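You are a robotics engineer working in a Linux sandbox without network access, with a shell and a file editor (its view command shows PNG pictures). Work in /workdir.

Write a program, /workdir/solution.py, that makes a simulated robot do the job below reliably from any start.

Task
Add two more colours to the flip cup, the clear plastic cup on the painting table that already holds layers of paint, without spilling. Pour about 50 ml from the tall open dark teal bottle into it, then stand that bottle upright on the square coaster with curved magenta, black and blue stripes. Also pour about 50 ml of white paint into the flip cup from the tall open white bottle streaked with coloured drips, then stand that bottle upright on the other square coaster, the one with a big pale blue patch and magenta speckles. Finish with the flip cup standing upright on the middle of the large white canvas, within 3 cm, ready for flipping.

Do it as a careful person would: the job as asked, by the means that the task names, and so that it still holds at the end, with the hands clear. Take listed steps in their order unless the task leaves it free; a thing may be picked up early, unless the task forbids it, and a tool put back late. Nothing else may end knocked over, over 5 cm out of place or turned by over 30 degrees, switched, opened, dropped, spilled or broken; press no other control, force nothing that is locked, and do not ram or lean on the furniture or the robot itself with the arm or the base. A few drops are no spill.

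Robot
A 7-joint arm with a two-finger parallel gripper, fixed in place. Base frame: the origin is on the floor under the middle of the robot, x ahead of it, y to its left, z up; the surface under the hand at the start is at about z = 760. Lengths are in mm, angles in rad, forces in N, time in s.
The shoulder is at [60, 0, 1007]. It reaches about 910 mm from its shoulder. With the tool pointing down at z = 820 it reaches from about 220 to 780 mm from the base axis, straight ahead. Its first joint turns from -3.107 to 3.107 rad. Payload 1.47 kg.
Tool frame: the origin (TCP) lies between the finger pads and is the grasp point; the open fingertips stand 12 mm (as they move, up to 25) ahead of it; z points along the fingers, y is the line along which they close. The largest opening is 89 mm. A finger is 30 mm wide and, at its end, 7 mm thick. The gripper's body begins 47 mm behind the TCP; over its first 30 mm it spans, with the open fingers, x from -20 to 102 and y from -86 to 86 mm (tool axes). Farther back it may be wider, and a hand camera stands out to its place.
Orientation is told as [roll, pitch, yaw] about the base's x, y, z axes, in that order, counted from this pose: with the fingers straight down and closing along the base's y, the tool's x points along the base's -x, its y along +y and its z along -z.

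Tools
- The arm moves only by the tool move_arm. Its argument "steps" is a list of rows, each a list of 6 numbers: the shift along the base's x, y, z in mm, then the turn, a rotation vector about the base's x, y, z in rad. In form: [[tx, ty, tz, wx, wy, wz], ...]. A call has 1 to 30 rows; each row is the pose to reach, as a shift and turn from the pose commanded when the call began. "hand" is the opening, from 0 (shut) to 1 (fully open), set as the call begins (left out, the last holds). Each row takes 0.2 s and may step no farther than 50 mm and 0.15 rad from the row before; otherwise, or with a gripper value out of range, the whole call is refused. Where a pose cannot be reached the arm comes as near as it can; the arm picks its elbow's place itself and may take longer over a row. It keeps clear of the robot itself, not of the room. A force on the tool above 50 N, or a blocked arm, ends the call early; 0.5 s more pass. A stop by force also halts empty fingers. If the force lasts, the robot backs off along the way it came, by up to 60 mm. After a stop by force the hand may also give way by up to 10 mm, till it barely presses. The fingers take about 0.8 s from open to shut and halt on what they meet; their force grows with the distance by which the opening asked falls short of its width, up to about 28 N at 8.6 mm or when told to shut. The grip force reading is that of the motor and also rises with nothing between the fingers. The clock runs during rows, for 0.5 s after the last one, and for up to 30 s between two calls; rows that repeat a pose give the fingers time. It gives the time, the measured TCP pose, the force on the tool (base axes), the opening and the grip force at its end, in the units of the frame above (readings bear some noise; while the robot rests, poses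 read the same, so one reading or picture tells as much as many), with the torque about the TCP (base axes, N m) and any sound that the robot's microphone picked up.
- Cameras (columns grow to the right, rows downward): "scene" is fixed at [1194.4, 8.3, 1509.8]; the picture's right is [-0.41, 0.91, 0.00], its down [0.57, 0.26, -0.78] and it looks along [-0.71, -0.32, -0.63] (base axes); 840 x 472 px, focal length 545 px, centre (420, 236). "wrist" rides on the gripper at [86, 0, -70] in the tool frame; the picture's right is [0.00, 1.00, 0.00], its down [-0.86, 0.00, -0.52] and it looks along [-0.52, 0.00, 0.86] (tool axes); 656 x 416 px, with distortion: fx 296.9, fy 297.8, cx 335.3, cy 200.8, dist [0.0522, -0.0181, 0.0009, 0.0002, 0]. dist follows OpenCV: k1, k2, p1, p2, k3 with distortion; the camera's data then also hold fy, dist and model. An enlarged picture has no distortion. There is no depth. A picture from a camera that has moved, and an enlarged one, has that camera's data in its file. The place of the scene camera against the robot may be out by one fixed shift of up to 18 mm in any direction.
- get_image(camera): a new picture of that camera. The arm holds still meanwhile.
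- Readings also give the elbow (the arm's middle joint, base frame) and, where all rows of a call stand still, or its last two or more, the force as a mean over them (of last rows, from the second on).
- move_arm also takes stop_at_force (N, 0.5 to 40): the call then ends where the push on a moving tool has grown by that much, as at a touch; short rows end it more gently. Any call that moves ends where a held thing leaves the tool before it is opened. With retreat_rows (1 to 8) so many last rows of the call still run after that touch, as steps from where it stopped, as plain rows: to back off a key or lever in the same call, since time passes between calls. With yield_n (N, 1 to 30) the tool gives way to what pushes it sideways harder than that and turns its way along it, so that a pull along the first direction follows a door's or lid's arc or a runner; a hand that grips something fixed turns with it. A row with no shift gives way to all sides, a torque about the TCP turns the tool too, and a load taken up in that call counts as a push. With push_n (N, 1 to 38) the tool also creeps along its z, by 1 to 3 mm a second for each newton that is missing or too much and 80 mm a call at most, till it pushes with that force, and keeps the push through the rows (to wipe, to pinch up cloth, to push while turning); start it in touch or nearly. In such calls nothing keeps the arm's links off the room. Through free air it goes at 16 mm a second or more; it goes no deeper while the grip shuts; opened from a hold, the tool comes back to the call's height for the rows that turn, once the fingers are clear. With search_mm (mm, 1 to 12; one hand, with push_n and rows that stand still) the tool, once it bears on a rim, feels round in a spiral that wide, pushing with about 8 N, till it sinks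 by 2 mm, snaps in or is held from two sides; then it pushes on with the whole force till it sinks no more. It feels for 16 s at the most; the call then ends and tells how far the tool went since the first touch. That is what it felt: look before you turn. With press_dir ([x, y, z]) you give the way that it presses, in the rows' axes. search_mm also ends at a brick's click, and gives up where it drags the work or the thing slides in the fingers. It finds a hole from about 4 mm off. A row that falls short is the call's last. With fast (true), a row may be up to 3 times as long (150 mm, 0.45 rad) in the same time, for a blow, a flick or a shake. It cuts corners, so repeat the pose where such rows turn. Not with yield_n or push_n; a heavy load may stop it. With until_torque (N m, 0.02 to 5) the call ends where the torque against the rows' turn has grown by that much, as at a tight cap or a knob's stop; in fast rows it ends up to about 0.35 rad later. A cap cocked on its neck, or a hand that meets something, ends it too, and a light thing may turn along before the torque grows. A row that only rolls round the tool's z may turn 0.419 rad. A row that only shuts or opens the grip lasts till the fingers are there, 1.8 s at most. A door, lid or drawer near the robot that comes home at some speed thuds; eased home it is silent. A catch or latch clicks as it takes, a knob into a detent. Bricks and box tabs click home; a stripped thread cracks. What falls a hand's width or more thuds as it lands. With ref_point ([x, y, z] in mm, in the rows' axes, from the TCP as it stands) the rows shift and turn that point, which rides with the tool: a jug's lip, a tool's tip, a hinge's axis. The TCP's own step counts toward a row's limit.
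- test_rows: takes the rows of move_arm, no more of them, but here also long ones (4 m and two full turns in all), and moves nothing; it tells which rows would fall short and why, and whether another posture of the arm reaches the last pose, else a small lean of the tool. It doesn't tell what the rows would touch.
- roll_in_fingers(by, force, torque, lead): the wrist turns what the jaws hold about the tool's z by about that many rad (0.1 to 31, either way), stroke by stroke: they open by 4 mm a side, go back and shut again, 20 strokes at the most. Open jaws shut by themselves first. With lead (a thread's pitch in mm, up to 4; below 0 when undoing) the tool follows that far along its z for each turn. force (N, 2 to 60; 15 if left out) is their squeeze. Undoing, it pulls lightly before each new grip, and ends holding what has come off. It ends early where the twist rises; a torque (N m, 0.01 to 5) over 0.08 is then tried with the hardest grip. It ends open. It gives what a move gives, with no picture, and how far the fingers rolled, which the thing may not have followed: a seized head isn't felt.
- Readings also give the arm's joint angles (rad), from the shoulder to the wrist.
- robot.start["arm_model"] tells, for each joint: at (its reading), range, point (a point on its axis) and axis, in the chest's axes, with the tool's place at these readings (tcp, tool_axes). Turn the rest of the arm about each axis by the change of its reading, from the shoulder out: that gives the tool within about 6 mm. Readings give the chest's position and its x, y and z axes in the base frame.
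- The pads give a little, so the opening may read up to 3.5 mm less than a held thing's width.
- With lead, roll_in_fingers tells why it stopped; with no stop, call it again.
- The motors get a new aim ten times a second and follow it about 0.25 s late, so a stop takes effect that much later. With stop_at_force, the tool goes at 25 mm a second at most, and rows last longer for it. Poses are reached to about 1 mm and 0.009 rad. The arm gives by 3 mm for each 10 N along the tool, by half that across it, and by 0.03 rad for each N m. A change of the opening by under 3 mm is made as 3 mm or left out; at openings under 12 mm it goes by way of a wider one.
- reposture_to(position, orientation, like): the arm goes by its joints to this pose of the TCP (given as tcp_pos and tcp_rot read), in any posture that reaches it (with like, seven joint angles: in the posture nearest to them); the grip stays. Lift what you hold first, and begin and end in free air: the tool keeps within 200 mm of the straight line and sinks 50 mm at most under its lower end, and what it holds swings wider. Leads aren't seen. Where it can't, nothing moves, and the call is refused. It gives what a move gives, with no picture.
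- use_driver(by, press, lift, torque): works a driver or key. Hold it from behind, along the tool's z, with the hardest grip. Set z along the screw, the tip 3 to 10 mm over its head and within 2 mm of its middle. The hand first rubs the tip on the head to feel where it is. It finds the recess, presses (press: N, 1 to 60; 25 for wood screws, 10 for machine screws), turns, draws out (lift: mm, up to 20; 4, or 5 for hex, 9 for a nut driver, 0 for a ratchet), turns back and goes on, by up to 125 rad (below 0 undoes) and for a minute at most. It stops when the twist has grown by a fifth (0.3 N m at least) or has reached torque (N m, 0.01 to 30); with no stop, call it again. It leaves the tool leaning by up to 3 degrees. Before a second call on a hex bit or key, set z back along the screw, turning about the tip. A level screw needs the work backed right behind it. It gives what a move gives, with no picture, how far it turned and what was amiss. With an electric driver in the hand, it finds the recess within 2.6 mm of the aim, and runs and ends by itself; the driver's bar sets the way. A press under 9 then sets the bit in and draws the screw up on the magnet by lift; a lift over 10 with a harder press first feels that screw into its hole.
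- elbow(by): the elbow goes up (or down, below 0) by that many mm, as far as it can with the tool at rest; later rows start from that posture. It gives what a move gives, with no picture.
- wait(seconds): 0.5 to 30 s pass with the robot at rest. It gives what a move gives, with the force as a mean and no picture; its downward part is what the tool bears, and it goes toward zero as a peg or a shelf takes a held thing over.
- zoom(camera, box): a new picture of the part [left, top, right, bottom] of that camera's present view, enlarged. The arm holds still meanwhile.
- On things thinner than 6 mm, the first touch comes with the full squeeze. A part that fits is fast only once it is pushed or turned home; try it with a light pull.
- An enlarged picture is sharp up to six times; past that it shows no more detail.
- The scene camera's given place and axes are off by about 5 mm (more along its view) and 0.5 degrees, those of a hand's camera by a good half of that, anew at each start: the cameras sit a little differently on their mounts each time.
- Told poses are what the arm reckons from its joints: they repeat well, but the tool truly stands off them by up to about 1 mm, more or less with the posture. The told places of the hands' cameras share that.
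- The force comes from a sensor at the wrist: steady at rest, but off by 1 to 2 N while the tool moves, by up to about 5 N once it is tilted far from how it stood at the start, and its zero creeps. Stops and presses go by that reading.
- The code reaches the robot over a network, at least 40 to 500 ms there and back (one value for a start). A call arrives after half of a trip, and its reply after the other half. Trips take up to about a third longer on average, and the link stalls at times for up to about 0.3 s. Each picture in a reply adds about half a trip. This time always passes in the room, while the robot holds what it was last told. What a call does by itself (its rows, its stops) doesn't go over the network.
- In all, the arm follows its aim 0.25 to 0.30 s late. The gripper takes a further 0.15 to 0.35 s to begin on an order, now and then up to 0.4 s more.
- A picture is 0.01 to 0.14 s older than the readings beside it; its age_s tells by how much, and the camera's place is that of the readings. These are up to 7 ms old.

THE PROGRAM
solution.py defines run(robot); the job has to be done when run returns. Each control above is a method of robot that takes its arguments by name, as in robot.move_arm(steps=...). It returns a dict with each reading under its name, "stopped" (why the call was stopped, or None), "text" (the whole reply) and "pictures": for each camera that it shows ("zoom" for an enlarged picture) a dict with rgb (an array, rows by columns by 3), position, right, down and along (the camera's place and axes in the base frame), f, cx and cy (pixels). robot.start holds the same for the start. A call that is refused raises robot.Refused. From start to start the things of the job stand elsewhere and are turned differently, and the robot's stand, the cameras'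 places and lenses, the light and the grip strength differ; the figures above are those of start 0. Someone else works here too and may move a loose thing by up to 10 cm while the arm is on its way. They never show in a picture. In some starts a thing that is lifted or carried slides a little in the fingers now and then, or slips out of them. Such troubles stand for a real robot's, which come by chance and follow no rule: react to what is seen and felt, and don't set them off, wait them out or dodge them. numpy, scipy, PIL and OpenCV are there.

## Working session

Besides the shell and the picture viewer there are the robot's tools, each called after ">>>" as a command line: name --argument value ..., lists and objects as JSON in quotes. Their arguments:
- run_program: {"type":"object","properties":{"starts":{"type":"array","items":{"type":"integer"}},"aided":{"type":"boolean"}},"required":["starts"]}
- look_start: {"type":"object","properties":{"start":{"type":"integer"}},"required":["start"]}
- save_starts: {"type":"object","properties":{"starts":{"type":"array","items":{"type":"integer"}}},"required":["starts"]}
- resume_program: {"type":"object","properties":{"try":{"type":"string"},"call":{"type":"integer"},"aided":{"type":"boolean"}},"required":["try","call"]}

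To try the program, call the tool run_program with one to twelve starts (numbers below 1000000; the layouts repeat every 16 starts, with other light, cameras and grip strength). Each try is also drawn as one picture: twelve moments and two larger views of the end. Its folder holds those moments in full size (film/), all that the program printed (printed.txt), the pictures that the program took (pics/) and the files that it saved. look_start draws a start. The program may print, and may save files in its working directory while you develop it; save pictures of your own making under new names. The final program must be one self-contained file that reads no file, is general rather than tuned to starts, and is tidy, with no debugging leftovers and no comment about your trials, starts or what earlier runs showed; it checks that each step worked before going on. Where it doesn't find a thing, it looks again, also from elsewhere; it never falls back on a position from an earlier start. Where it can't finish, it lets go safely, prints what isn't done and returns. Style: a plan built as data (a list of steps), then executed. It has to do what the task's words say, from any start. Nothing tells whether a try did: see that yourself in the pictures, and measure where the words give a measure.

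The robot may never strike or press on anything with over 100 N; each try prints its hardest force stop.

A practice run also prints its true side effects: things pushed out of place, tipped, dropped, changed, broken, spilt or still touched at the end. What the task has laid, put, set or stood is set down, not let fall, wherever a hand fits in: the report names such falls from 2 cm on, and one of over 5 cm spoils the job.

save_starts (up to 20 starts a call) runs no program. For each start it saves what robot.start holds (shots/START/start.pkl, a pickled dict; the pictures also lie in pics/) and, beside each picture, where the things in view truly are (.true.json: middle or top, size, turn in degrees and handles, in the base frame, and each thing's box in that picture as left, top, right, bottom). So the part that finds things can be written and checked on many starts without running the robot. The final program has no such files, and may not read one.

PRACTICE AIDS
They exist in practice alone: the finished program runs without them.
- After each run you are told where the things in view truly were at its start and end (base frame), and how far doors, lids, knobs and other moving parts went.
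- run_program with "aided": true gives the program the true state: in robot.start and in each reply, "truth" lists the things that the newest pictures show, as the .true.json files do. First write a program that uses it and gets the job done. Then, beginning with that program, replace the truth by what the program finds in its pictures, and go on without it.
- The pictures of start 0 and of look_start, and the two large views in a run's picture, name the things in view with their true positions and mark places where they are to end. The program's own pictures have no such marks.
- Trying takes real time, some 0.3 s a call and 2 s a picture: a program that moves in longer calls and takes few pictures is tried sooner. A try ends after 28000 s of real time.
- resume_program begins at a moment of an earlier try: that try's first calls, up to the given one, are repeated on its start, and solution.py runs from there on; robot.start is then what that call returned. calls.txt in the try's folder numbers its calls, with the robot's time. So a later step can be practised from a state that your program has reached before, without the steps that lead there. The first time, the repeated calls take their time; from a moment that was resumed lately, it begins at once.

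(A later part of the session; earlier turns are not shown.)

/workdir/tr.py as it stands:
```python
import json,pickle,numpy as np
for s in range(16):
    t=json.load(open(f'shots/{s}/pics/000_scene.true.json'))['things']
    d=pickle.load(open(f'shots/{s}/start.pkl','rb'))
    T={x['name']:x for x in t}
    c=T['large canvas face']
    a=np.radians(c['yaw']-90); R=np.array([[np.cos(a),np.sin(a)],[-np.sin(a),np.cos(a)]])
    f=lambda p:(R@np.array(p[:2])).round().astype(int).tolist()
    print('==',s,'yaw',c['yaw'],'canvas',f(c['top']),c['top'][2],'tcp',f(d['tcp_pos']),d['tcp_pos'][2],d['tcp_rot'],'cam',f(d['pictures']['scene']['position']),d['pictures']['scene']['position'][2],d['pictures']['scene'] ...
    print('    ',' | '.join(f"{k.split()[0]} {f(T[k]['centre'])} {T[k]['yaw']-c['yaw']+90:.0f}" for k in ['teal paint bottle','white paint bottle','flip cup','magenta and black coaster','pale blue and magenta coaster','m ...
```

```bash
cd /workdir; sed -i "s/,'magenta paint bottle'\]/]/" tr.py; python3 tr.py; python3 -c "
from PIL import Image
im=Image.new('RGB',(1312,832))
for i,s in enumerate([1,3,5,8]):
    im.paste(Image.open(f'shots/{s}/pics/000_wrist.png'),((i%2)*656,(i//2)*416))
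im.save('pics/w.png')
"
```

```text
== 0 yaw 90.0 canvas [450, -600] 839.0 tcp [447, 35] 1192.4 [0.0, -0.002, 0.0] cam [1194, 8] 1509.8 544.6 296.9 [1.504, -0.527, -0.939, 1.59, -0.436, 1.854, -2.637] 1006.9
     teal [264, -143] 3 | white [279, -281] 90 | flip [513, -279] -119 | magenta [502, -83] -144 | pale [795, -289] -163 [92.0, 89.0, 124.0] [80.0, 80.0, 245.0]
== 1 yaw 180.0 canvas [500, -650] 839.0 tcp [346, -148] 1147.5 [0.0, 0.0, 0.0] cam [515, -1110] 1741.8 475.9 296.9 [1.306, -0.37, 0.014, 1.888, 0.005, 1.623, -1.824] 1007.1
     teal [298, -149] -168 | white [329, -331] -270 | flip [626, -280] 71 | magenta [577, -138] -242 | pale [804, -188] -262 [92.0, 89.0, 124.0] [80.0, 80.0, 245.0]
== 2 yaw 180.0 canvas [500, -600] 839.0 tcp [455, -81] 1116.1 [0.0, 0.0, 0.0] cam [42, -863] 1730.1 599.6 296.9 [1.513, -0.066, 0.01, 1.686, 0.002, 1.522, -1.618] 1006.9
     teal [309, -183] -270 | white [329, -281] -270 | flip [554, -262] -126 | magenta [530, -86] -84 | pale [829, -153] -233 [92.0, 89.0, 124.0] [80.0, 80.0, 245.0]
== 3 yaw 180.0 canvas [500, -550] 839.0 tcp [139, -288] 1182.9 [0.0, 0.0, 0.0] cam [767, 106] 1753.1 549.7 296.9 [0.963, -0.637, -0.23, 1.95, -0.141, 1.813, -2.398] 1006.9
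     teal [392, -5] -181 | white [329, -232] 90 | flip [541, -236] -161 | magenta [589, -39] 10 | pale [692, -202] -152 [92.0, 89.0, 124.0] [80.0, 80.0, 245.0]
== 4 yaw 180.0 canvas [500, -650] 839.0 tcp [227, -319] 1205.6 [0.0, 0.0, 0.0] cam [722, 31] 1776.3 598.7 296.9 [0.759, -0.342, -0.03, 1.688, -0.01, 1.796, -2.41] 1007.1
     teal [283, -164] -166 | white [329, -331] -270 | flip [621, -145] 71 | magenta [463, -117] 67 | pale [689, -311] -160 [92.0, 89.0, 124.0] [80.0, 80.0, 245.0]
== 5 yaw 180.0 canvas [500, -600] 839.0 tcp [339, -255] 1160.0 [0.0, 0.0, -0.002] cam [846, 244] 1591.7 449.1 296.9 [0.972, -0.246, 0.063, 1.74, 0.016, 1.646, -2.107] 1007.1
     teal [309, -184] 90 | white [329, -282] 90 | flip [541, -78] -164 | magenta [414, -61] -170 | pale [816, -103] -169 [92.0, 89.0, 124.0] [80.0, 80.0, 245.0]
== 6 yaw 180.0 canvas [500, -600] 839.0 tcp [348, -172] 1128.4 [0.0, 0.002, 0.0] cam [891, 79] 1688.8 503.5 296.9 [1.243, -0.358, 0.012, 1.936, 0.005, 1.566, -1.887] 1007.1
     teal [297, -96] -114 | white [329, -282] 90 | flip [530, -214] -55 | magenta [488, -60] -258 | pale [694, -79] -18 [92.0, 89.0, 124.0] [80.0, 80.0, 245.0]
== 7 yaw 180.0 canvas [500, -600] 839.0 tcp [475, 121] 1127.7 [0.0, 0.0, 0.0] cam [781, -1095] 1485.0 439.8 296.9 [1.918, 0.134, 0.017, 1.417, -0.003, 1.59, -1.206] 1007.0
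     teal [314, -91] -105 | white [329, -282] 90 | flip [531, -291] -69 | magenta [500, -80] 90 | pale [667, -136] -55 [92.0, 89.0, 124.0] [80.0, 80.0, 245.0]
== 8 yaw 90.0 canvas [450, -600] 839.0 tcp [385, -72] 1220.8 [0.0, 0.0, 0.002] cam [867, 287] 1642.1 566.8 296.9 [-1.765, -0.757, 0.761, 1.595, 0.569, 2.07, 2.278] 1007.0
     teal [242, -144] -139 | white [279, -281] 90 | flip [610, -107] -97 | magenta [484, -217] 12 | pale [856, -284] -151 [92.0, 89.0, 124.0] [80.0, 80.0, 245.0]
== 9 yaw 180.0 canvas [500, -600] 839.0 tcp [430, 138] 1171.8 [0.002, 0.002, 0.0] cam [1162, -52] 1559.0 554.0 296.9 [1.881, 0.051, 0.126, 1.391, -0.005, 1.698, -1.136] 1006.9
     teal [291, -126] 59 | white [303, -253] -36 | flip [630, -239] -157 | magenta [444, -70] -15 | pale [680, -96] -39 [92.0, 89.0, 124.0] [80.0, 80.0, 245.0]
== 10 yaw 180.0 canvas [500, -550] 839.0 tcp [355, 148] 1141.4 [0.0, 0.0, 0.0] cam [669, 476] 1485.3 507.9 296.9 [2.089, -0.197, 0.01, 1.751, 0.002, 1.588, -1.044] 1006.9
     teal [405, -24] -194 | white [329, -232] 90 | flip [530, -200] 90 | magenta [530, -45] -188 | pale [851, -61] -83 [92.0, 89.0, 124.0] [80.0, 80.0, 245.0]
== 11 yaw 180.0 canvas [500, -600] 839.0 tcp [427, -104] 1183.3 [0.0, 0.0, -0.002] cam [539, -1071] 1725.3 468.3 296.9 [1.457, -0.091, 0.009, 1.515, 0.0, 1.717, -1.674] 1007.0
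     teal [303, -159] -221 | white [329, -282] 90 | flip [675, -188] -45 | magenta [511, -97] -145 | pale [846, -119] -139 [92.0, 89.0, 124.0] [80.0, 80.0, 245.0]
== 12 yaw 180.0 canvas [500, -600] 839.0 tcp [341, -313] 1157.0 [0.0, -0.002, -0.003] cam [779, 277] 1510.3 484.1 296.9 [0.916, -0.14, 0.016, 1.646, 0.0, 1.635, -2.206] 1006.9
     teal [297, -173] -249 | white [329, -282] 90 | flip [528, -199] -1 | magenta [440, -54] -177 | pale [699, -130] 30 [92.0, 89.0, 124.0] [80.0, 80.0, 245.0]
== 13 yaw 180.0 canvas [500, -600] 839.0 tcp [235, -396] 1186.7 [-0.002, 0.0, -0.002] cam [1206, 134] 1904.9 648.4 296.9 [0.642, -0.154, -0.028, 1.571, -0.005, 1.724, -2.525] 1006.9
     teal [296, -134] -113 | white [329, -282] 90 | flip [638, -256] -150 | magenta [557, -117] -75 | pale [726, -94] -228 [92.0, 89.0, 124.0] [80.0, 80.0, 245.0]
== 14 yaw 180.0 canvas [500, -600] 839.0 tcp [390, -198] 1159.2 [-0.002, 0.0, -0.002] cam [1286, -510] 1575.9 526.9 296.9 [1.216, -0.171, 0.012, 1.672, 0.002, 1.642, -1.911] 1007.0
     teal [290, -114] -261 | white [329, -281] -270 | flip [646, -278] -210 | magenta [597, -109] -59 | pale [811, -155] 61 [92.0, 89.0, 124.0] [80.0, 80.0, 245.0]
== 15 yaw 180.0 canvas [500, -600] 839.0 tcp [319, -335] 1118.6 [0.0, 0.0, -0.002] cam [1201, 47] 1467.7 579.9 296.9 [0.852, -0.18, 0.007, 1.799, 0.002, 1.522, -2.283] 1007.0
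     teal [297, -109] -92 | white [329, -282] 90 | flip [542, -238] -77 | magenta [492, -108] -187 | pale [760, -260] -212 [92.0, 89.0, 124.0] [80.0, 80.0, 245.0]
```

View /workdir/pics/w.png

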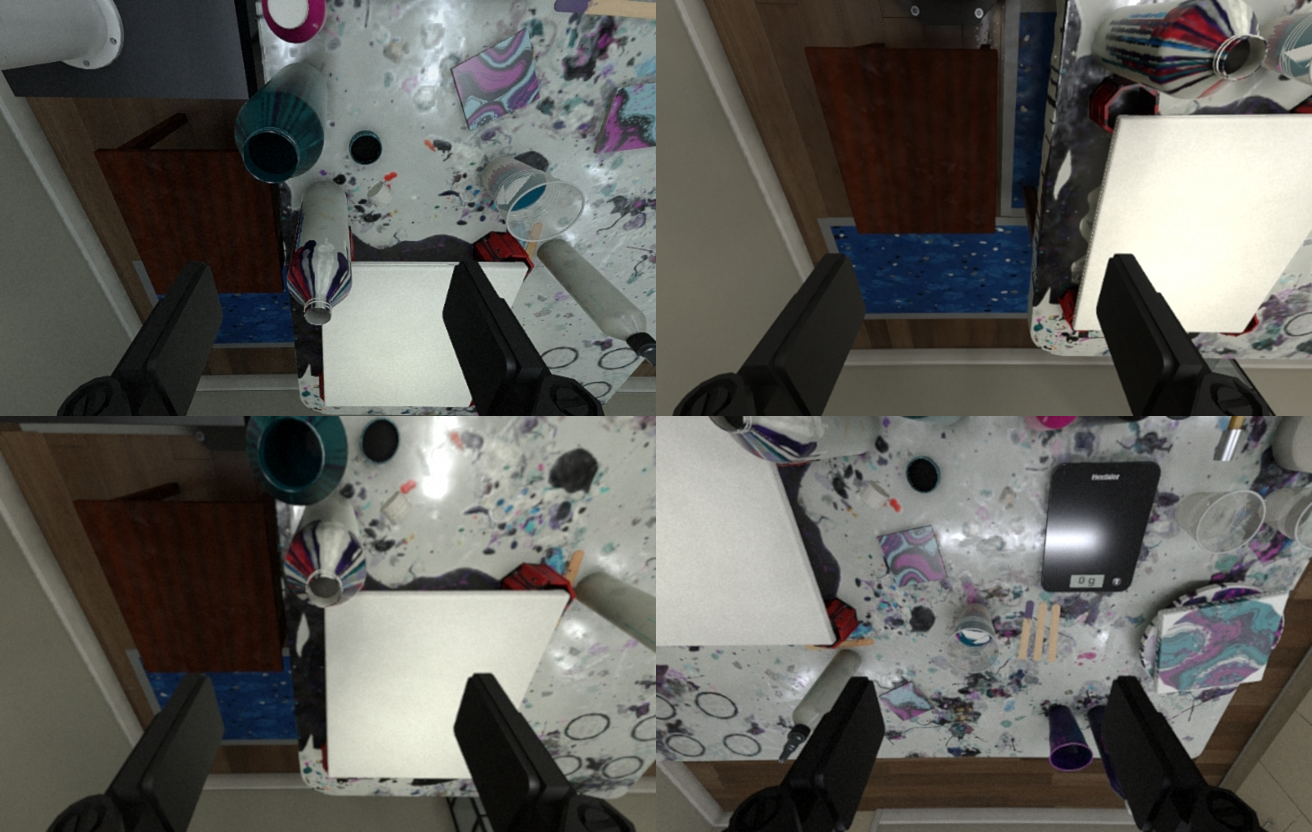

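```bash
cd /workdir; cat > solution.py <<'E'
import numpy as np, json
from PIL import Image
def run(robot):
    s=robot.start
    print(s.keys())
    T={t['name']:t for t in s['truth']} if isinstance(s['truth'],list) else s['truth']
    print(json.dumps(s['truth'])[:1500])
    for n in ['flip cup','teal paint bottle','white paint bottle','kitchen scale','magenta and black coaster','pale blue and magenta coaster']:
        tt=json.load(open('/workdir/shots/0/pics/000_scene.true.json'))['things'] if False else None
    for b in [[380,225,480,325],[440,120,580,262],[580,275,710,395],[490,295,575,360],[305,378,400,455]]:
        r=robot.zoom(camera='scene',box=b)
        print({k:(v.shape if k=='rgb' else v) for k,v in r['pictures']['zoom'].items()}, r['text'])
    for i in range(6):
        r=robot.wait(seconds=1.0)
        print(r['clock'],r['wrist_force'],r['moment'])
    print(r['text'])
    r=robot.move_arm(steps=[[0,-30*i,0,0,0,0] for i in range(1,9)])
    print(r.keys(), r['pictures'].keys()); print(r['text'])
    r=robot.move_arm(steps=[[0,0,0,0,0,0]]*5)
    print(r['text'])
    r=robot.get_image(camera='wrist')
    print(r['text'])
    r=robot.zoom(camera='wrist',box=[200,50,400,250])
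    print({k:(v.shape if k=='rgb' else v) for k,v in r['pictures']['zoom'].items()}, r['text'])
    r=robot.test_rows(steps=[[0,0,0,0,-1.57,0],[-200,0,-200,0,-1.57,0],[-400,0,-300,0,-1.57,0]])
    print(r)
    print([m for m in dir(robot) if not m.startswith('_')])
E
```

```text
(no output)
```

>>> run_program --starts '[0]' --aided true

```text
start 0: the program ran to its end; ended at 14 s after 16 calls; force stops 0; side effects: none; picture: runs/002_start0/film.png
truly, at the start (base frame, mm): teal paint bottle middle [264.0, -143.0, 882.0], turned 3.0 degrees; flip cup middle [513.0, -279.0, 822.0], turned -119.0 degrees; magenta and black coaster middle [502.0, -83.0, 763.0], turned -144.0 degrees; white paint bottle middle [279.0, -281.0, 882.0], turned 90.0 degrees; pale blue and magenta coaster middle [795.0, -289.0, 763.0], turned -163.0 degrees; large canvas face top [450.0, -600.0, 839.0], turned 90.0 degrees; magenta paint bottle cap middle [260.0, 0.0, 925.0], turned 90.0 degrees; black paint bottle cap middle [255.0, 85.0, 925.0], turned 90.0 degrees; torch gas knob middle [241.0, 200.0, 909.0], turned to 0.0 degrees (shut 0.0, open 120.0); magenta paint bottle middle [260.0, 0.0, 845.0], turned 90.0 degrees; black paint bottle middle [255.0, 85.0, 845.0], turned 90.0 degrees; kitchen scale middle [440.0, 105.0, 769.0], turned 90.0 degrees; kitchen scale tare button middle [526.0, 160.0, 779.0], slid to -0.0 (shut 0.0, open 2.0); butane torch middle [267.0, 200.0, 831.0], turned 90.0 degrees
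truly, at the end (base frame, mm): teal paint bottle middle [264.0, -143.0, 882.0], turned 3.0 degrees; flip cup middle [513.0, -279.0, 822.0], turned -119.0 degrees; magenta and black coaster middle [502.0, -83.0, 763.0], turned -144.0 degrees; white paint bottle middle [279.0, -281.0, 882.0], turned 90.0 degrees; pale blue and magenta coaster middle [795.0, -289.0, 763.0], turned -163.0 degrees; large canvas face top [450.0, -600.0, 839.0], turned 90.0 degrees; magenta paint bottle cap middle [260.0, 0.0, 925.0], turned 90.0 degrees; grey paint bottle cap middle [722.0, -395.0, 978.0], turned 90.0 degrees; white paint bottle cap middle [376.0, -260.0, 778.0], turned 45.0 degrees; black paint bottle cap middle [255.0, 85.0, 925.0], turned 90.0 degrees; teal paint bottle cap middle [347.0, -180.0, 770.0], turned 90.0 degrees
truly, parts that move: torch gas knob turns from 0 (shut) to 120 (open) degrees: 0 at the start, 0 to 0 on the way, 0 at the end; kitchen scale tare button slides from 0 (shut) to 2 (open) mm: -0 at the start, -0 to -0 on the way, -0 at the end
29.0]
joints allow a turn about the tool's z of: [6.283, -0.175]
chest position: [0.1, -0.1, 1006.9]
chest axes: [[1.0, 0.0, 0.0], [0.0, 1.0, 0.0], [0.0, 0.0, 1.0]]
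taken
{'position': array([ 360.7, -205.5, 1262.8]), 'right': array([-1.0e-04,  1.0e+00,  1.5e-03]), 'down': array([ 8.551e-01, -7.000e-04,  5.185e-01]), 'along': array([ 0.5185,  0.0013, -0.8551]), 'f': 628.1, 'cx': 401.3, 'cy': 314.4, 'age_s': 0.11, 'rgb': (418, 656, 3)} 2.12 times; it has an f, cx and cy of its own
{'stopped': None, 'text': 'would fall short: row 2, 3 (row 2: joint 7 at its end (1 is at the shoulder); short by 187.0 mm and 0.0 rad; another posture of the arm reaches the last pose)', 'would fall short': 'row 2, 3 (row 2: joint 7 at its end (1 is at the shoulder); short by 187.0 mm and 0.0 rad; another posture of the arm reaches the last pose)', 'truth': [{'name': 'teal paint bottle', 'centre': [264.0, -143.0, 882.0], 'size': [80.0, 80.0, 245.0], 'yaw': 3.0, 'tilt': 0, 'foot_top_z': [760.0, 1005.0]}, {'name': 'flip cup', 'centre': [513.0, -279.0, 822.0], 'size': [92.0, 89.0, 124.0], 'yaw': -119.0, 'tilt': 0, 'foot_top_z': [760.0, 884.0]}, {'name': 'magenta and black coaster', 'centre': [502.0, -83.0, 763.0], 'size': [100.0, 100.0, 7.0], 'yaw': -144.0, 'tilt': 0, 'foot_top_z': [760.0, 767.0]}, {'name': 'white paint bottle', 'centre': [279.0, -281.0, 882.0], 'size': [80.0, 80.0, 245.0], 'yaw': 90.0, 'tilt': 0, 'foot_top_z': [760.0, 1005.0]}, {'name': 'pale blue and magenta coaster', 'centre': [795.0, -289.0, 763.0], 'size': [100.0, 100.0, 7.0], 'yaw': -163.0, 'tilt': 0, 'foot_top_z': [760.0, 767.0]}, {'name': 'large canvas face', 'top': [450.0, -600.0, 839.0], 'size': [400.0, 300.0], 'yaw': 90.0}, {'name': 'magenta paint bottle cap', 'centre': [260.0, 0.0, 925.0], 'size': [32.0, 31.0, 17.0], 'yaw': 90.0, 'tilt': 0, 'foot_top_z': [916.0, 933.0]}, {'name': 'grey paint bottle cap', 'centre': [722.0, -395.0, 978.0], 'size': [30.0, 29.0, 57.0], 'yaw': 90.0, 'tilt':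 0, 'foot_top_z': [949.0, 1006.0]}, {'name': 'white paint bottle cap', 'centre': [376.0, -260.0, 778.0], 'size': [36.0, 36.0, 27.0], 'yaw': 45.0, 'tilt': 90, 'foot_top_z': [752.0, 803.0]}, {'name': 'black paint bottle cap', 'centre': [255.0, 85.0, 925.0], 'size': [32.0, 31.0, 17.0], 'yaw': 90.0, 'tilt': 0, 'foot_top_z': [916.0, 933.0]}, {'name': 'teal paint bottle cap', 'centre': [347.0, -180.0, 770.0], 'size': [52.0, 51.0, 20.0], 'yaw': 90.0, 'tilt': 180, 'foot_top_z': [760.0, 780.0]}], 'pictures': {}}
['Refused', 'start']
```

```bash
cd /workdir; ls -R runs/002_start0; cut -c1-400 runs/002_start0/printed.txt; cat runs/002_start0/calls.txt; python3 - <<'E'
from PIL import Image
import glob
fs=sorted(glob.glob('runs/002_start0/pics/*zoom*.png'))
ims=[Image.open(f) for f in fs]
print([i.size for i in ims])
im=Image.new('RGB',(1680,1416))
for i,x in enumerate(ims): im.paste(x,((i%2)*840,(i//2)*472))
im.save('pics/z.png')
E
```

```text
runs/002_start0:
calls.txt
film
film.png
pics
printed.txt
solution.py

runs/002_start0/film:
00_0s.png
01_0s.png
02_5s.png
03_5s.png
04_5s.png
05_5s.png
06_12s.png
07_12s.png
08_12s.png
09_12s.png
10_14s.png
11_14s.png

runs/002_start0/pics:
000_scene.json
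000_scene.png
000_wrist.json
000_wrist.png
001_zoom.json
001_zoom.png
002_zoom.json
002_zoom.png
003_zoom.json
003_zoom.png
004_zoom.json
004_zoom.png
005_zoom.json
005_zoom.png
016_wrist.json
016_wrist.png
017_zoom.json
017_zoom.png
dict_keys(['stopped', 'text', 'clock', 'tcp_pos', 'tcp_rot', 'wrist_force', 'moment', 'gripper_width', 'grasp_force', 'joint angles', 'elbow', 'chest position', 'chest axes', 'truth', 'pictures', 'arm_model'])
[{"name": "teal paint bottle", "centre": [264.0, -143.0, 882.0], "size": [80.0, 80.0, 245.0], "yaw": 3.0, "tilt": 0, "foot_top_z": [760.0, 1005.0]}, {"name": "flip cup", "centre": [513.0, -279.0, 822.0], "size": [92.0, 89.0, 124.0], "yaw": -119.0, "tilt": 0, "foot_top_z": [760.0, 884.0]}, {"name": "magenta and black coaster", "centre": [502.0, -83.0, 763.0], "size": [100.0, 100.0, 7.0], "yaw": -14
{'position': array([1194.4,    8.3, 1509.8]), 'right': array([-0.4066,  0.9136,  0.    ]), 'down': array([ 0.5748,  0.2558, -0.7773]), 'along': array([-0.7102, -0.316 , -0.6291]), 'f': 2570.7, 'cx': 372.8, 'cy': 51.9, 'age_s': 0.11, 'rgb': (472, 840, 3)} 4.72 times; it has an f, cx and cy of its own
{'position': array([1194.4,    8.3, 1509.8]), 'right': array([-0.4066,  0.9136,  0.    ]), 'down': array([ 0.5748,  0.2558, -0.7773]), 'along': array([-0.7102, -0.316 , -0.6291]), 'f': 1810.4, 'cx': 120.8, 'cy': 385.6, 'age_s': 0.11, 'rgb': (472, 840, 3)} 3.32 times; it has an f, cx and cy of its own
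{'position': array([1194.4,    8.3, 1509.8]), 'right': array([-0.4066,  0.9136,  0.    ]), 'down': array([ 0.5748,  0.2558, -0.7773]), 'along': array([-0.7102, -0.316 , -0.6291]), 'f': 2142.3, 'cx': -465.0, 'cy': -153.4, 'age_s': 0.086, 'rgb': (472, 840, 3)} 3.93 times; it has an f, cx and cy of its own
{'position': array([1194.4,    8.3, 1509.8]), 'right': array([-0.4066,  0.9136,  0.    ]), 'down': array([ 0.5748,  0.2558, -0.7773]), 'along': array([-0.7102, -0.316 , -0.6291]), 'f': 3955.0, 'cx': -396.9, 'cy': -428.4, 'age_s': 0.109, 'rgb': (472, 840, 3)} 7.26 times; it has an f, cx and cy of its own
{'position': array([1194.4,    8.3, 1509.8]), 'right': array([-0.4066,  0.9136,  0.    ]), 'down': array([ 0.5748,  0.2558, -0.7773]), 'along': array([-0.7102, -0.316 , -0.6291]), 'f': 3338.6, 'cx': 833.8, 'cy': -870.4, 'age_s': 0.098, 'rgb': (472, 840, 3)} 6.13 times; it has an f, cx and cy of its own
2.1 [0.2, 0.2, 0.0] [-0.03, 0.03, 0.0]
3.6 [-0.1, -0.1, 0.1] [0.01, -0.02, -0.01]
5.2 [0.2, -0.1, 0.1] [0.02, 0.03, 0.0]
6.7 [0.0, -0.1, 0.0] [0.02, 0.01, 0.0]
8.3 [-0.1, 0.0, 0.1] [0.01, -0.02, 0.0]
9.8 [0.0, 0.0, 0.1] [0.0, 0.0, -0.01]
clock: 9.8
tcp_pos: [447.3, 34.5, 1192.4]
tcp_rot: [0.0, -0.002, 0.0]
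wrist_force: [0.0, 0.0, 0.1]
mean force: [0.03, 0.01, 0.09]
moment: [0.0, 0.0, -0.01]
gripper_width: 88.8
grasp_force: 0.1
joint angles: [1.504, -0.527, -0.939, 1.59, -0.436, 1.854, -2.637]
elbow: [94.2, -122.8, 1276.2]
chest position: [0.1, -0.1, 1006.9]
chest axes: [[1.0, 0.0, 0.0], [0.0, 1.0, 0.0], [0.0, 0.0, 1.0]]
dict_keys(['stopped', 'text', 'clock', 'tcp_pos', 'tcp_rot', 'wrist_force', 'moment', 'gripper_width', 'grasp_force', 'joint angles', 'elbow', "joints allow a turn about the tool's z of", 'chest position', 'chest axes', 'truth', 'pictures']) dict_keys([])
clock: 12.0
tcp_pos: [447.6, -205.4, 1192.7]
tcp_rot: [0.004, -0.002, 0.002]
wrist_force: [0.3, 0.6, -0.1]
moment: [-0.08, 0.03, 0.01]
gripper_width: 88.8
grasp_force: 0.0
joint angles: [1.496, -0.801, -1.075, 1.365, -0.799, 2.065, -3.014]
elbow: [92.0, -196.2, 1229.1]
joints allow a turn about the tool's z of: [6.283, -0.175]
chest position: [0.2, -0.0, 1006.9]
chest axes: [[1.0, 0.0, -0.0001], [0.0, 1.0, -0.0001], [0.0001, 0.0001, 1.0]]
clock: 13.6
tcp_pos: [447.4, -205.5, 1192.6]
tcp_rot: [0.0, -0.002, 0.0]
wrist_force: [0.4, 0.0, 0.1]
mean force: [-0.07, 0.02, -0.07]
moment: [0.0, 0.07, 0.01]
gripper_width: 88.8
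grasp_force: 0.0
joint angles: [1.494, -0.799, -1.075, 1.367, -0.799, 2.065, -3.012]
elbow: [91.1, -196.1, 1229.0]
joints allow a turn about the tool's z of: [6.283, -0.175]
chest position: [0.1, -0.1, 1006.9]
chest axes: [[1.0, 0.0, 0.0], [0.0, 1.0, 0.0], [0.0, 0.0, 1.0]]
taken
{'position': array([ 360.7, -205.5, 1262.8]), 'right': array([-1.0e-04,  1.0e+00,  1.5e-03]), 'down': array([ 8.551e-01, -7.000e-04,  5.185e-01]), 'along': array([ 0.5185,  0.0013, -0.8551]), 'f': 628.1, 'cx': 401.3, 'cy': 314.4, 'age_s': 0.11, 'rgb': (418, 656, 3)} 2.12 times; it has an f, cx and cy of its own
{'stopped': None, 'text': 'would fall short: row 2, 3 (row 2: joint 7 at its end (1 is at the shoulder); short by 187.0 mm and 0.0 rad; another posture of the arm reaches the last pose)', 'would fall short': 'row 2, 3 (row 2: joint 7 at its end (1 is at the shoulder); short by 187.0 mm and 0.0 rad; another posture of the arm reaches the last pose)', 'truth': [{'name': 'teal paint bottle', 'centre'
['Refused', 'start']
1 0.1 s zoom
2 0.2 s zoom
3 0.3 s zoom
4 0.4 s zoom
5 0.5 s zoom
6 2.1 s wait
7 3.6 s wait
8 5.2 s wait
9 6.7 s wait
10 8.3 s wait
11 9.8 s wait
12 12.0 s move_arm
13 13.6 s move_arm
14 13.6 s get_image
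15 13.7 s zoom
16 13.8 s test_rows
[(840, 472), (840, 472), (840, 472), (840, 472), (840, 472), (656, 418)]
```

View /workdir/pics/z.png

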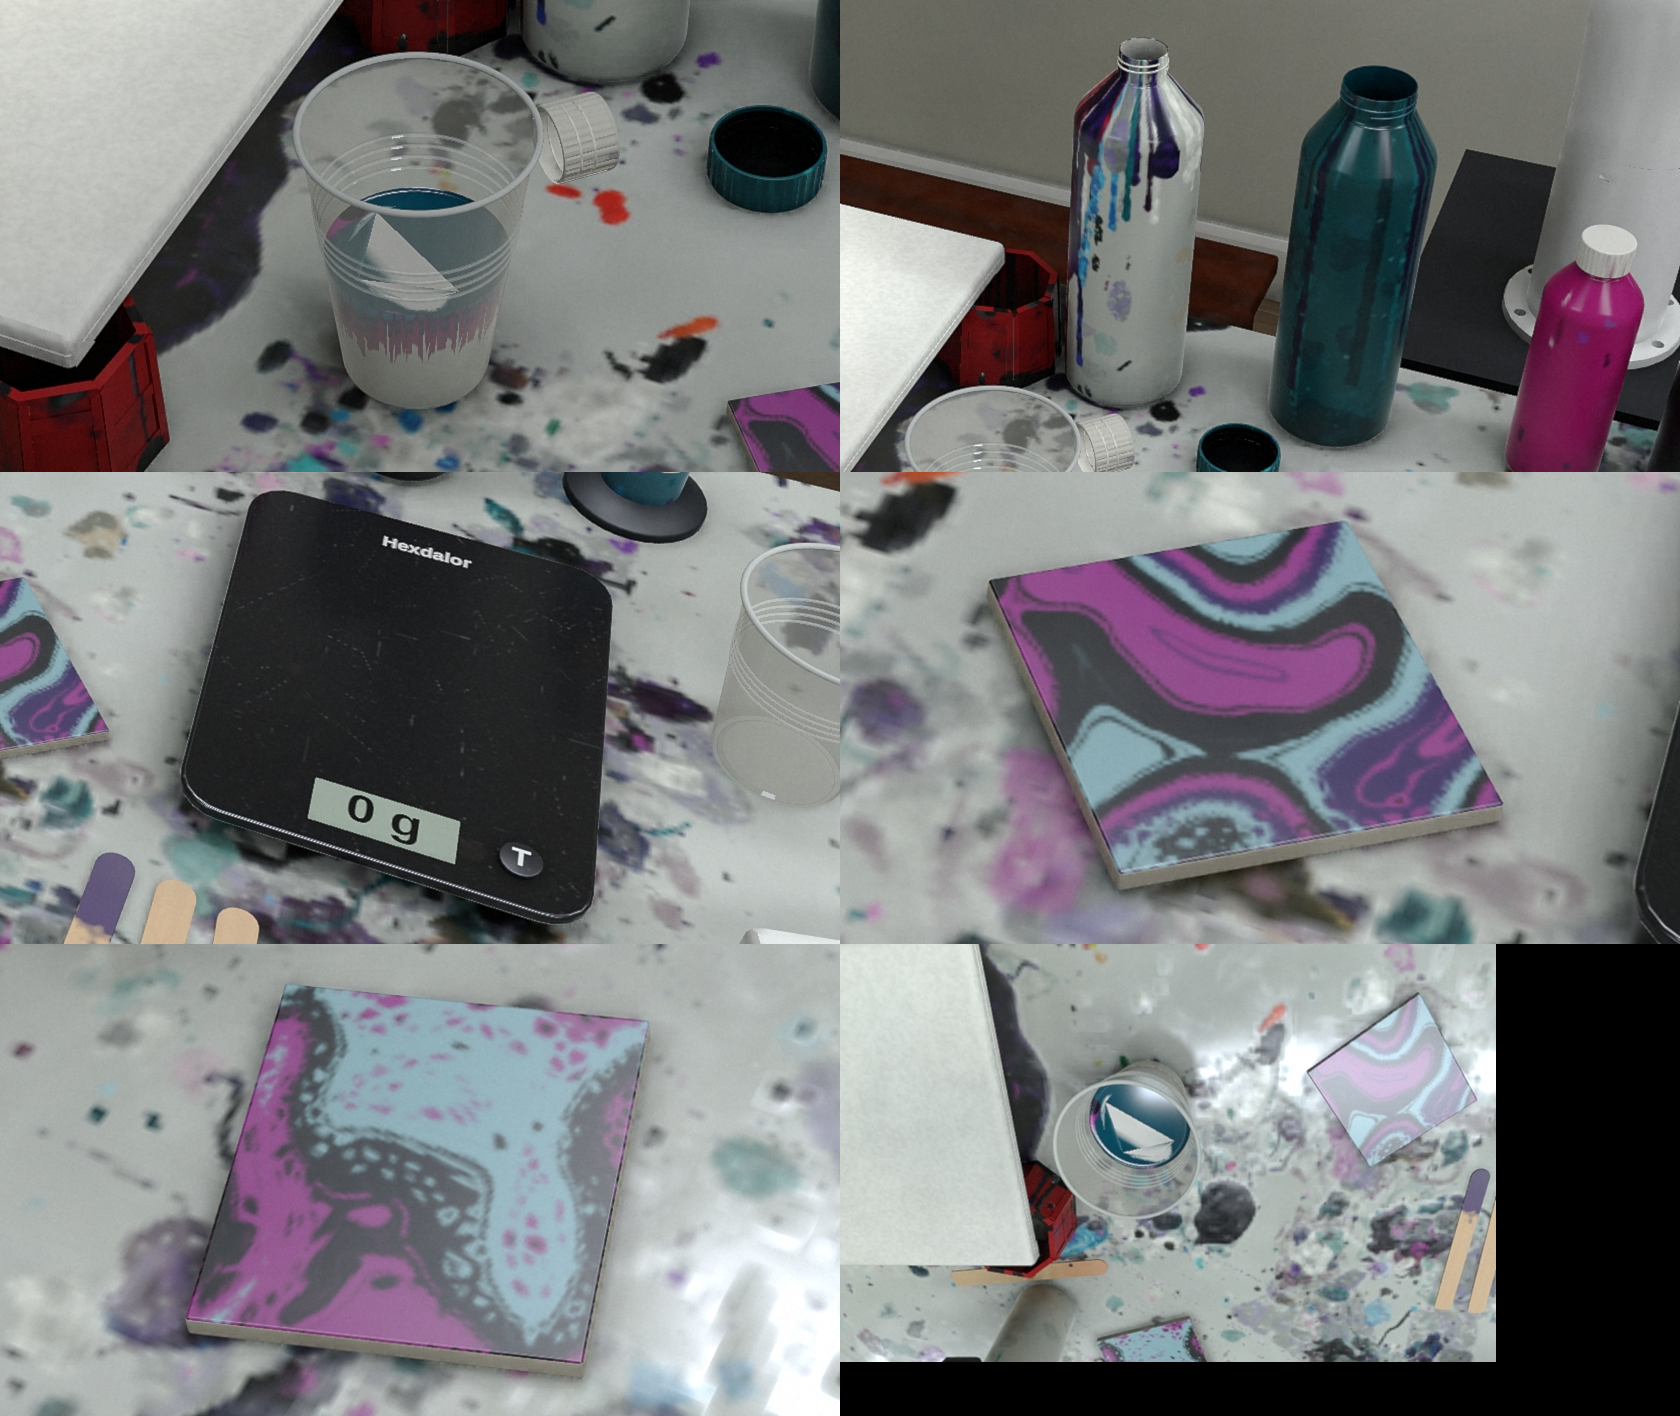

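```bash
cd /workdir; cat > util.py <<'E'
import json,pickle,numpy as np,cv2
from PIL import Image
def load(s):
    d=pickle.load(open(f'/workdir/shots/{s}/start.pkl','rb'))
    T={}
    for c in ['scene','wrist']:
        for x in json.load(open(f'/workdir/shots/{s}/pics/000_{c}.true.json'))['things']: T[x['name']]=x
    return d,T
def loadpic(p):
    j=json.load(open(p.replace('.png','.json')))
    j={k:(np.array(v) if isinstance(v,list) else v) for k,v in j.items()}
    j['rgb']=np.array(Image.open(p).convert('RGB'))
    return j
def ray(c,u,v):
    return c['along']+c['right']*(u-c['cx'])/c['f']+c['down']*(v-c['cy'])/c.get('fy',c['f'])
def hit(c,u,v,z):
    r=ray(c,u,v); return c['position']+r*(z-c['position'][2])/r[2]
def proj(c,P):
    d=np.asarray(P,float)-c['position']; z=d@c['along']; x=d@c['right']/z; y=d@c['down']/z
    if 'dist' in c:
        k1,k2,p1,p2,k3=c['dist']; r2=x*x+y*y; k=1+k1*r2+k2*r2*r2+k3*r2**3
        x,y=x*k+2*p1*x*y+p2*(r2+2*x*x),y*k+p1*(r2+2*y*y)+2*p2*x*y
    return np.stack([c['cx']+c['f']*x,c['cy']+c.get('fy',c['f'])*y],-1)
E
python3 - <<'E'
from util import *
for s,(u,v) in {0:(690,195),1:(336,131),2:(198,265),3:(653,328),4:(668,366),7:(385,127),8:(768,320),10:(678,432),12:(634,366),13:(696,290)}.items():
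    d,T=load(s); print(s,hit(d['pictures']['scene'],u,v,750).round(), d['arm_model']['point'][0])
c=loadpic('runs/002_start0/pics/002_zoom.png')
im=c['rgb'].copy()
d,T=load(0)
im=cv2.resize(im,None,fx=2,fy=2,interpolation=cv2.INTER_CUBIC)
def ring(c,im,xy,z,r,col,k=2):
    a=np.linspace(0,2*np.pi,60)
    P=np.stack([xy[0]+r*np.cos(a),xy[1]+r*np.sin(a),0*a+z],1)
    cv2.polylines(im,[(proj(c,P)*k*16).astype(np.int32)],True,col,1,cv2.LINE_AA,4)
for n,prof in [('teal paint bottle',[(0,40),(195,40),(225,22),(245,22)]),('white paint bottle',[(0,40),(195,40),(228,15),(245,15)])]:
    for h,r in prof: ring(c,im,T[n]['centre'],760+h,r,(255,255,0))
Image.fromarray(im[:,350:1300]).save('pics/a.png')
E
```

```text
0 [-77. 165. 750.] [60.0, 0.0, 0.0]
1 [-61. 186. 750.] [60.0, 0.0, 0.0]
2 [-82. 159. 750.] [60.0, 0.0, 0.0]
3 [-85. 157. 750.] [60.0, 0.0, 0.0]
4 [-107.  182.  750.] [60.0, 0.0, 0.0]
7 [-261.   76.  750.] [60.0, 0.0, 0.0]
8 [-88. 175. 750.] [60.0, 0.0, 0.0]
10 [-111.  179.  750.] [60.0, 0.0, 0.0]
12 [-114.  178.  750.] [60.0, 0.0, 0.0]
13 [-143.  182.  750.] [60.0, 0.0, 0.0]
```

View /workdir/pics/a.png

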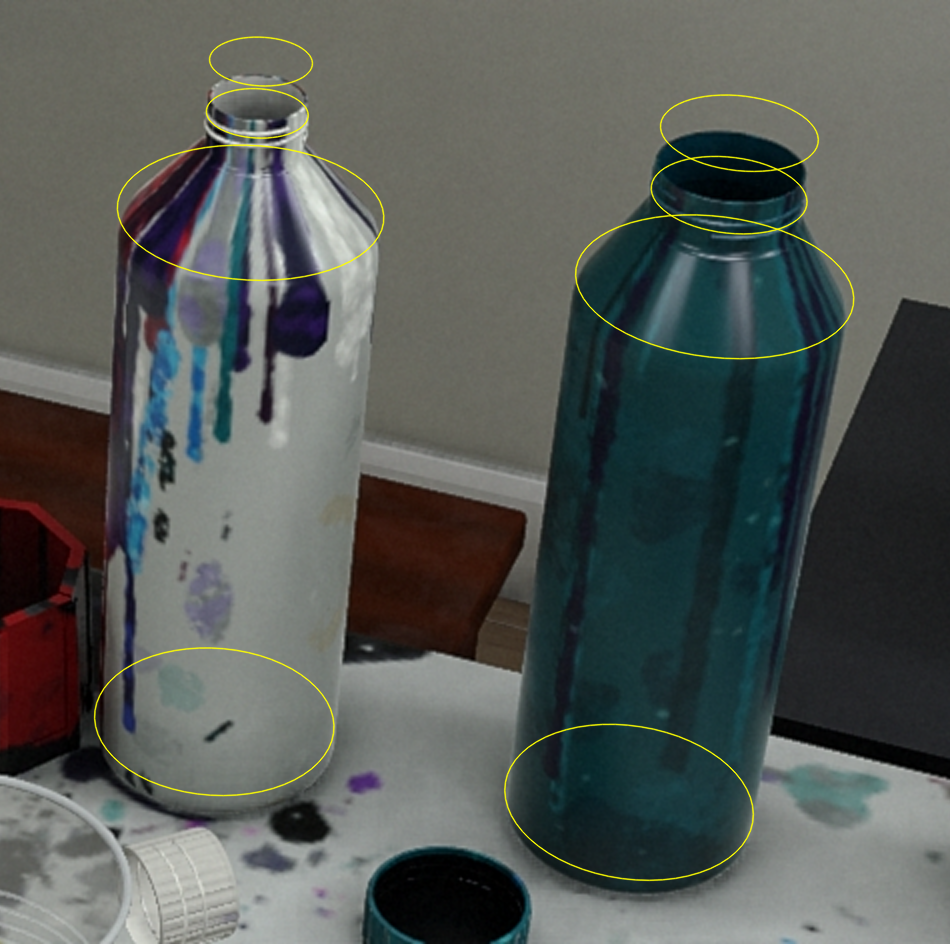

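```bash
cd /workdir; cat > kin.py <<'E'
import numpy as np
from scipy.spatial.transform import Rotation as Rot
DOWN=np.diag([-1.,1,-1])
def rpy2R(r): return Rot.from_euler('xyz',r).as_matrix()@DOWN
def R2rpy(R): return Rot.from_matrix(R@DOWN).as_euler('xyz')
def rv(R): return Rot.from_matrix(R).as_rotvec()
def rot(v): return Rot.from_rotvec(v).as_matrix()
def side(az,pitch):
    z=np.array([np.cos(az)*np.cos(pitch),np.sin(az)*np.cos(pitch),-np.sin(pitch)])
    x=np.array([np.cos(az)*np.sin(pitch),np.sin(az)*np.sin(pitch),np.cos(pitch)])
    return np.column_stack([x,np.cross(z,x),z])
class Arm:
    def __init__(s,st):
        m=st['arm_model']; o=np.array(st['chest position'])
        s.q0=np.array(m['at']); s.lim=np.array(m['range']); s.p=np.array(m['point'])+o
        s.a=np.array(m['axis']); s.a/=np.linalg.norm(s.a,axis=1)[:,None]
        s.t=np.array(m['tcp'])+o; s.R=Rot.from_matrix(np.array(m['tool_axes']).T).as_matrix()
        s.K=np.array([np.cross(np.eye(3),a) for a in s.a]); s.K2=s.K@s.K
    def fk(s,q):
        R=np.eye(3); t=np.zeros(3); P=[];A=[]
        for i in range(7):
            P.append(R@s.p[i]+t); A.append(R@s.a[i]); d=q[i]-s.q0[i]
            R=R@(np.eye(3)+np.sin(d)*s.K[i]+(1-np.cos(d))*s.K2[i]); t=P[-1]-R@s.p[i]
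        return R@s.t+t,R@s.R,np.array(P),np.array(A)
    def ik(s,q,p,R,it=30,W=None):
        q=np.array(q,float)
        for _ in range(it):
            t,Rc,P,A=s.fk(q)
            e=np.r_[(p-t)/1000,rv(R@Rc.T)]
            if np.abs(e).max()<1e-4: return q,True
            J=np.vstack([np.cross(A,(t-P)/1000).T,A.T])
            d=J.T@np.linalg.solve(J@J.T+1e-5*np.eye(6),e)
            q=np.clip(q+d*min(1,0.4/np.abs(d).max()),s.lim[:,0],s.lim[:,1])
        return q,False
E
python3 - <<'E'
from util import *; from kin import *
d,T=load(0); A=Arm(d); q=A.q0; t,R,_,_=A.fk(q)
for i in range(1,25): q,ok=A.ik(q,t+[0,-10*i,0],R)
print(q.round(3))
t,R,P,Ax=A.fk(np.zeros(7)); print(t,R.round(2),P.round(1),Ax.round(3))
E
cat kin.py > solution.py; cat >> solution.py <<'E'
import pickle
def run(robot):
    s=robot.start; A=Arm(s); log=[]
    def show(n,r):
        print(n,r['clock'],r['stopped'],r['tcp_pos'],r['tcp_rot'],r['joint angles'],r['wrist_force'],r.get('mean force')); log.append((n,{k:v for k,v in r.items() if k!='pictures'}))
    for i in range(8): show('wait',robot.wait(seconds=10))
    q=np.array([1.0,-0.3,0,1.5,0,1.0,0])
    t,R,_,_=A.fk(q); print(t)
    r=robot.reposture_to(position=t.tolist(),orientation=R2rpy(R).tolist(),like=q.tolist()); show('rep',r); print(r['text'])
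    q=np.array([1.5,0.0,-0.5,1.5,0.5,1.0,0.3])
    t,R,_,_=A.fk(q); print(t)
    r=robot.reposture_to(position=t.tolist(),orientation=R2rpy(R).tolist(),like=q.tolist()); show('rep',r)
    q,_=A.ik(q+[0.2,0,-0.2,0,0,0,0],t,R); print(q)
    r=robot.reposture_to(position=t.tolist(),orientation=R2rpy(R).tolist(),like=q.tolist()); show('rep',r)
    def go(p1,R1):
        nonlocal t,R,q
        dp=p1-t; w=rv(R1@R.T); n=int(max(np.linalg.norm(dp)/30,np.linalg.norm(w)/0.1))+1
        r=robot.move_arm(steps=[np.r_[dp*i/n,w*i/n].tolist() for i in range(1,n+1)])
        for i in range(1,2*n+1): q,ok=A.ik(q,t+dp*i/n/2,rot(w*i/n/2)@R)
        print('  pred',q.round(3),ok); show('mv',r); q=np.array(r['joint angles']); t,R=p1,R1
    c=s['pictures']['scene']
    def zoom():
        d=t-60*R[:,2]-c['position']; u=c['cx']+c['f']*(d@c['right'])/(d@c['along']); v=c['cy']+c['f']*(d@c['down'])/(d@c['along'])
        try: robot.zoom(camera='scene',box=[max(0,u-150),max(0,v-110),u+150,v+110])
        except robot.Refused as e: print(e)
    go(np.array([300,650,1100.]),side(1.2,0.3))
    go(np.array([300,650,1100.]),side(0.3,0.3))
    go(np.array([300,600,1100.]),side(0.0,0.0)); zoom()
    for i in range(4): show('wait',robot.wait(seconds=10))
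    go(np.array([300,600,1100.]),side(0.0,0.0)@rot([0,0,1.57])); zoom()
    for i in range(4): show('wait',robot.wait(seconds=10))
    go(np.array([300,600,1100.]),side(0.0,0.0))
    for i in range(4): show('wait',robot.wait(seconds=10))
    go(np.array([300,550,1100.]),side(-0.8,0.3))
    go(np.array([300,400,1150.]),side(-1.5,0.3))
    go(np.array([300,600,1150.]),side(0,0.3))
    go(np.array([200,800,1150.]),side(1.4,0.3))
    pickle.dump(log,open('log.pkl','wb'))
E
```

```text
[ 1.445 -0.74  -1.114  1.378 -0.735  2.018 -3.054]
[-4.07803850e+01 -1.10995374e-01  1.88920406e+03] [[-1. -0. -0.]
 [ 0. -1. -0.]
 [-0. -0.  1.]] [[ 6.0100e+01 -1.0000e-01  1.0069e+03]
 [ 6.0100e+01 -1.0000e-01  1.0069e+03]
 [ 6.0100e+01 -1.0000e-01  1.2999e+03]
 [ 1.1270e+02 -1.0000e-01  1.2999e+03]
 [ 3.5200e+01 -1.0000e-01  1.6424e+03]
 [ 3.5200e+01 -1.0000e-01  1.6424e+03]
 [-4.0800e+01 -1.0000e-01  1.7394e+03]] [[ 0.  0.  1.]
 [ 0.  1.  0.]
 [ 0. -0.  1.]
 [ 0.  1.  0.]
 [ 0. -0.  1.]
 [ 0.  1.  0.]
 [-0. -0.  1.]]
```

>>> run_program --starts '[14]'

```text
start 14: the program ran to its end; ended at 249 s after 34 calls; force stops 0; side effects: none; picture: runs/003_start14/film.png
truly, at the start (base frame, mm): teal paint bottle middle [114.0, 290.0, 882.0], turned -171.0 degrees; flip cup middle [278.0, 646.0, 822.0], turned -120.0 degrees; magenta and black coaster middle [109.0, 597.0, 763.0], turned 31.0 degrees; white paint bottle middle [281.0, 329.0, 882.0], turned -180.0 degrees; pale blue and magenta coaster middle [155.0, 811.0, 763.0], turned 151.0 degrees; large canvas face top [600.0, 500.0, 839.0], turned 180.0 degrees; magenta paint bottle cap middle [0.0, 310.0, 925.0], turned 180.0 degrees; black paint bottle cap middle [-85.0, 305.0, 925.0], turned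 180.0 degrees; white paint bottle cap middle [261.0, 425.0, 778.0], turned 135.0 degrees; magenta paint bottle middle [0.0, 310.0, 845.0], turned -180.0 degrees; teal paint bottle cap middle [180.0, 396.0, 770.0], turned 180.0 degrees; plastic riser middle [368.0, 342.0, 791.0], turned 180.0 degrees; black paint bottle middle [-85.0, 305.0, 845.0], turned -180.0 degrees
truly, at the end (base frame, mm): teal paint bottle middle [114.0, 290.0, 882.0], turned -171.0 degrees; flip cup middle [278.0, 646.0, 822.0], turned -120.0 degrees; magenta and black coaster middle [109.0, 597.0, 763.0], turned 31.0 degrees; white paint bottle middle [277.0, 334.0, 882.0], turned 179.0 degrees; pale blue and magenta coaster middle [155.0, 811.0, 763.0], turned 151.0 degrees; large canvas face top [600.0, 500.0, 839.0], turned 180.0 degrees; grey paint bottle cap middle [395.0, 771.0, 978.0], turned 180.0 degrees; grey paint bottle middle [395.0, 771.0, 861.0], turned -180.0 degrees; plastic riser middle [394.0, 661.0, 791.0], turned 180.0 degrees; orange stained stir stick middle [406.0, 732.0, 761.0], turned -175.0 degrees
w 12: the arm was blocked (upper arm on something outside); the commanded pose is now the measured one [300.3, 607.1, 1103.8] [-1.716, 0.585, 1.635] [1.59, 1.25, -0.014, 0.52, 1.438, -1.466, -0.375] [0.1, 0.0, 0.2] None
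wait 161.0 None [300.8, 607.1, 1104.9] [-1.718, 0.585, 1.635] [1.59, 1.251, -0.014, 0.513, 1.438, -1.464, -0.38] [0.4, 0.0, 0.0] [0.21, -0.01, 0.12]
wait 171.8 None [300.9, 607.1, 1104.9] [-1.718, 0.585, 1.635] [1.59, 1.251, -0.014, 0.513, 1.438, -1.464, -0.38] [0.2, 0.2, 0.1] [0.23, 0.0, 0.11]
wait 182.6 None [300.9, 607.1, 1104.9] [-1.718, 0.585, 1.635] [1.59, 1.251, -0.014, 0.513, 1.438, -1.464, -0.38] [0.2, 0.0, 0.2] [0.25, -0.02, 0.12]
wait 193.4 None [300.9, 607.1, 1104.9] [-1.718, 0.585, 1.635] [1.59, 1.251, -0.014, 0.513, 1.438, -1.464, -0.38] [0.4, -0.1, 0.1] [0.26, -0.05, 0.15]
  pred [ 1.581e+00  1.211e+00  1.000e-03  5.200e-01  1.571e+00 -1.581e+00
 -1.410e+00] False
mv 196.9 None [301.2, 604.3, 1103.2] [1.14, 1.37, -1.827] [1.578, 1.223, 0.087, 0.387, 1.567, -1.44, -1.726] [0.3, -0.2, 0.2] None
wait 208.2 None [301.1, 604.3, 1103.2] [1.14, 1.37, -1.827] [1.578, 1.223, 0.087, 0.387, 1.567, -1.442, -1.726] [0.4, -0.2, 0.1] [0.31, -0.14, 0.25]
wait 219.0 None [301.3, 604.7, 1102.7] [1.138, 1.368, -1.827] [1.578, 1.222, 0.089, 0.391, 1.567, -1.44, -1.724] [0.3, -0.2, 0.1] [0.29, -0.09, 0.31]
wait 229.8 None [301.3, 604.7, 1102.7] [1.138, 1.368, -1.827] [1.578, 1.222, 0.089, 0.391, 1.567, -1.44, -1.724] [0.3, -0.2, 0.4] [0.26, -0.07, 0.3]
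wait 240.6 None [301.3, 604.7, 1102.7] [1.138, 1.368, -1.827] [1.578, 1.222, 0.089, 0.391, 1.567, -1.44, -1.724] [0.3, 0.0, 0.2] [0.26, -0.08, 0.31]
  pred [ 1.435  1.224  0.373  0.387  1.63  -1.658 -1.276] False
mv 241.7 None [301.2, 605.3, 1100.2] [1.135, 1.367, -1.833] [1.574, 1.199, 0.089, 0.447, 1.566, -1.44, -1.695] [0.2, -0.2, 0.4] None
  pred [ 1.273  1.104  1.125  0.447  1.612 -1.658 -0.628] False
mv 243.0 None [301.1, 592.4, 1104.0] [1.135, 1.366, -1.88] [1.573, 1.19, 0.087, 0.452, 1.569, -1.485, -1.693] [0.3, 0.0, 0.4] None
  pred [ 1.501  1.066  0.313  0.452  1.567 -1.658 -1.624] False
mv 247.2 None [300.2, 792.5, 1104.3] [1.117, 1.36, -0.395] [0.599, 1.15, 1.082, 1.236, -0.85, -0.183, -0.328] [-0.4, -0.1, 1.0] None
  pred [ 1.043  0.985  1.219  0.86   1.509 -0.649 -2.37 ] False
mv 248.9 stopped in row 3: the arm was blocked; the commanded pose is now the measured one [287.9, 812.5, 1106.4] [1.136, 1.358, -0.257] [0.611, 1.405, 1.47, 1.103, -0.929, 0.082, -0.644] [0.2, -0.4, -0.1] None
```

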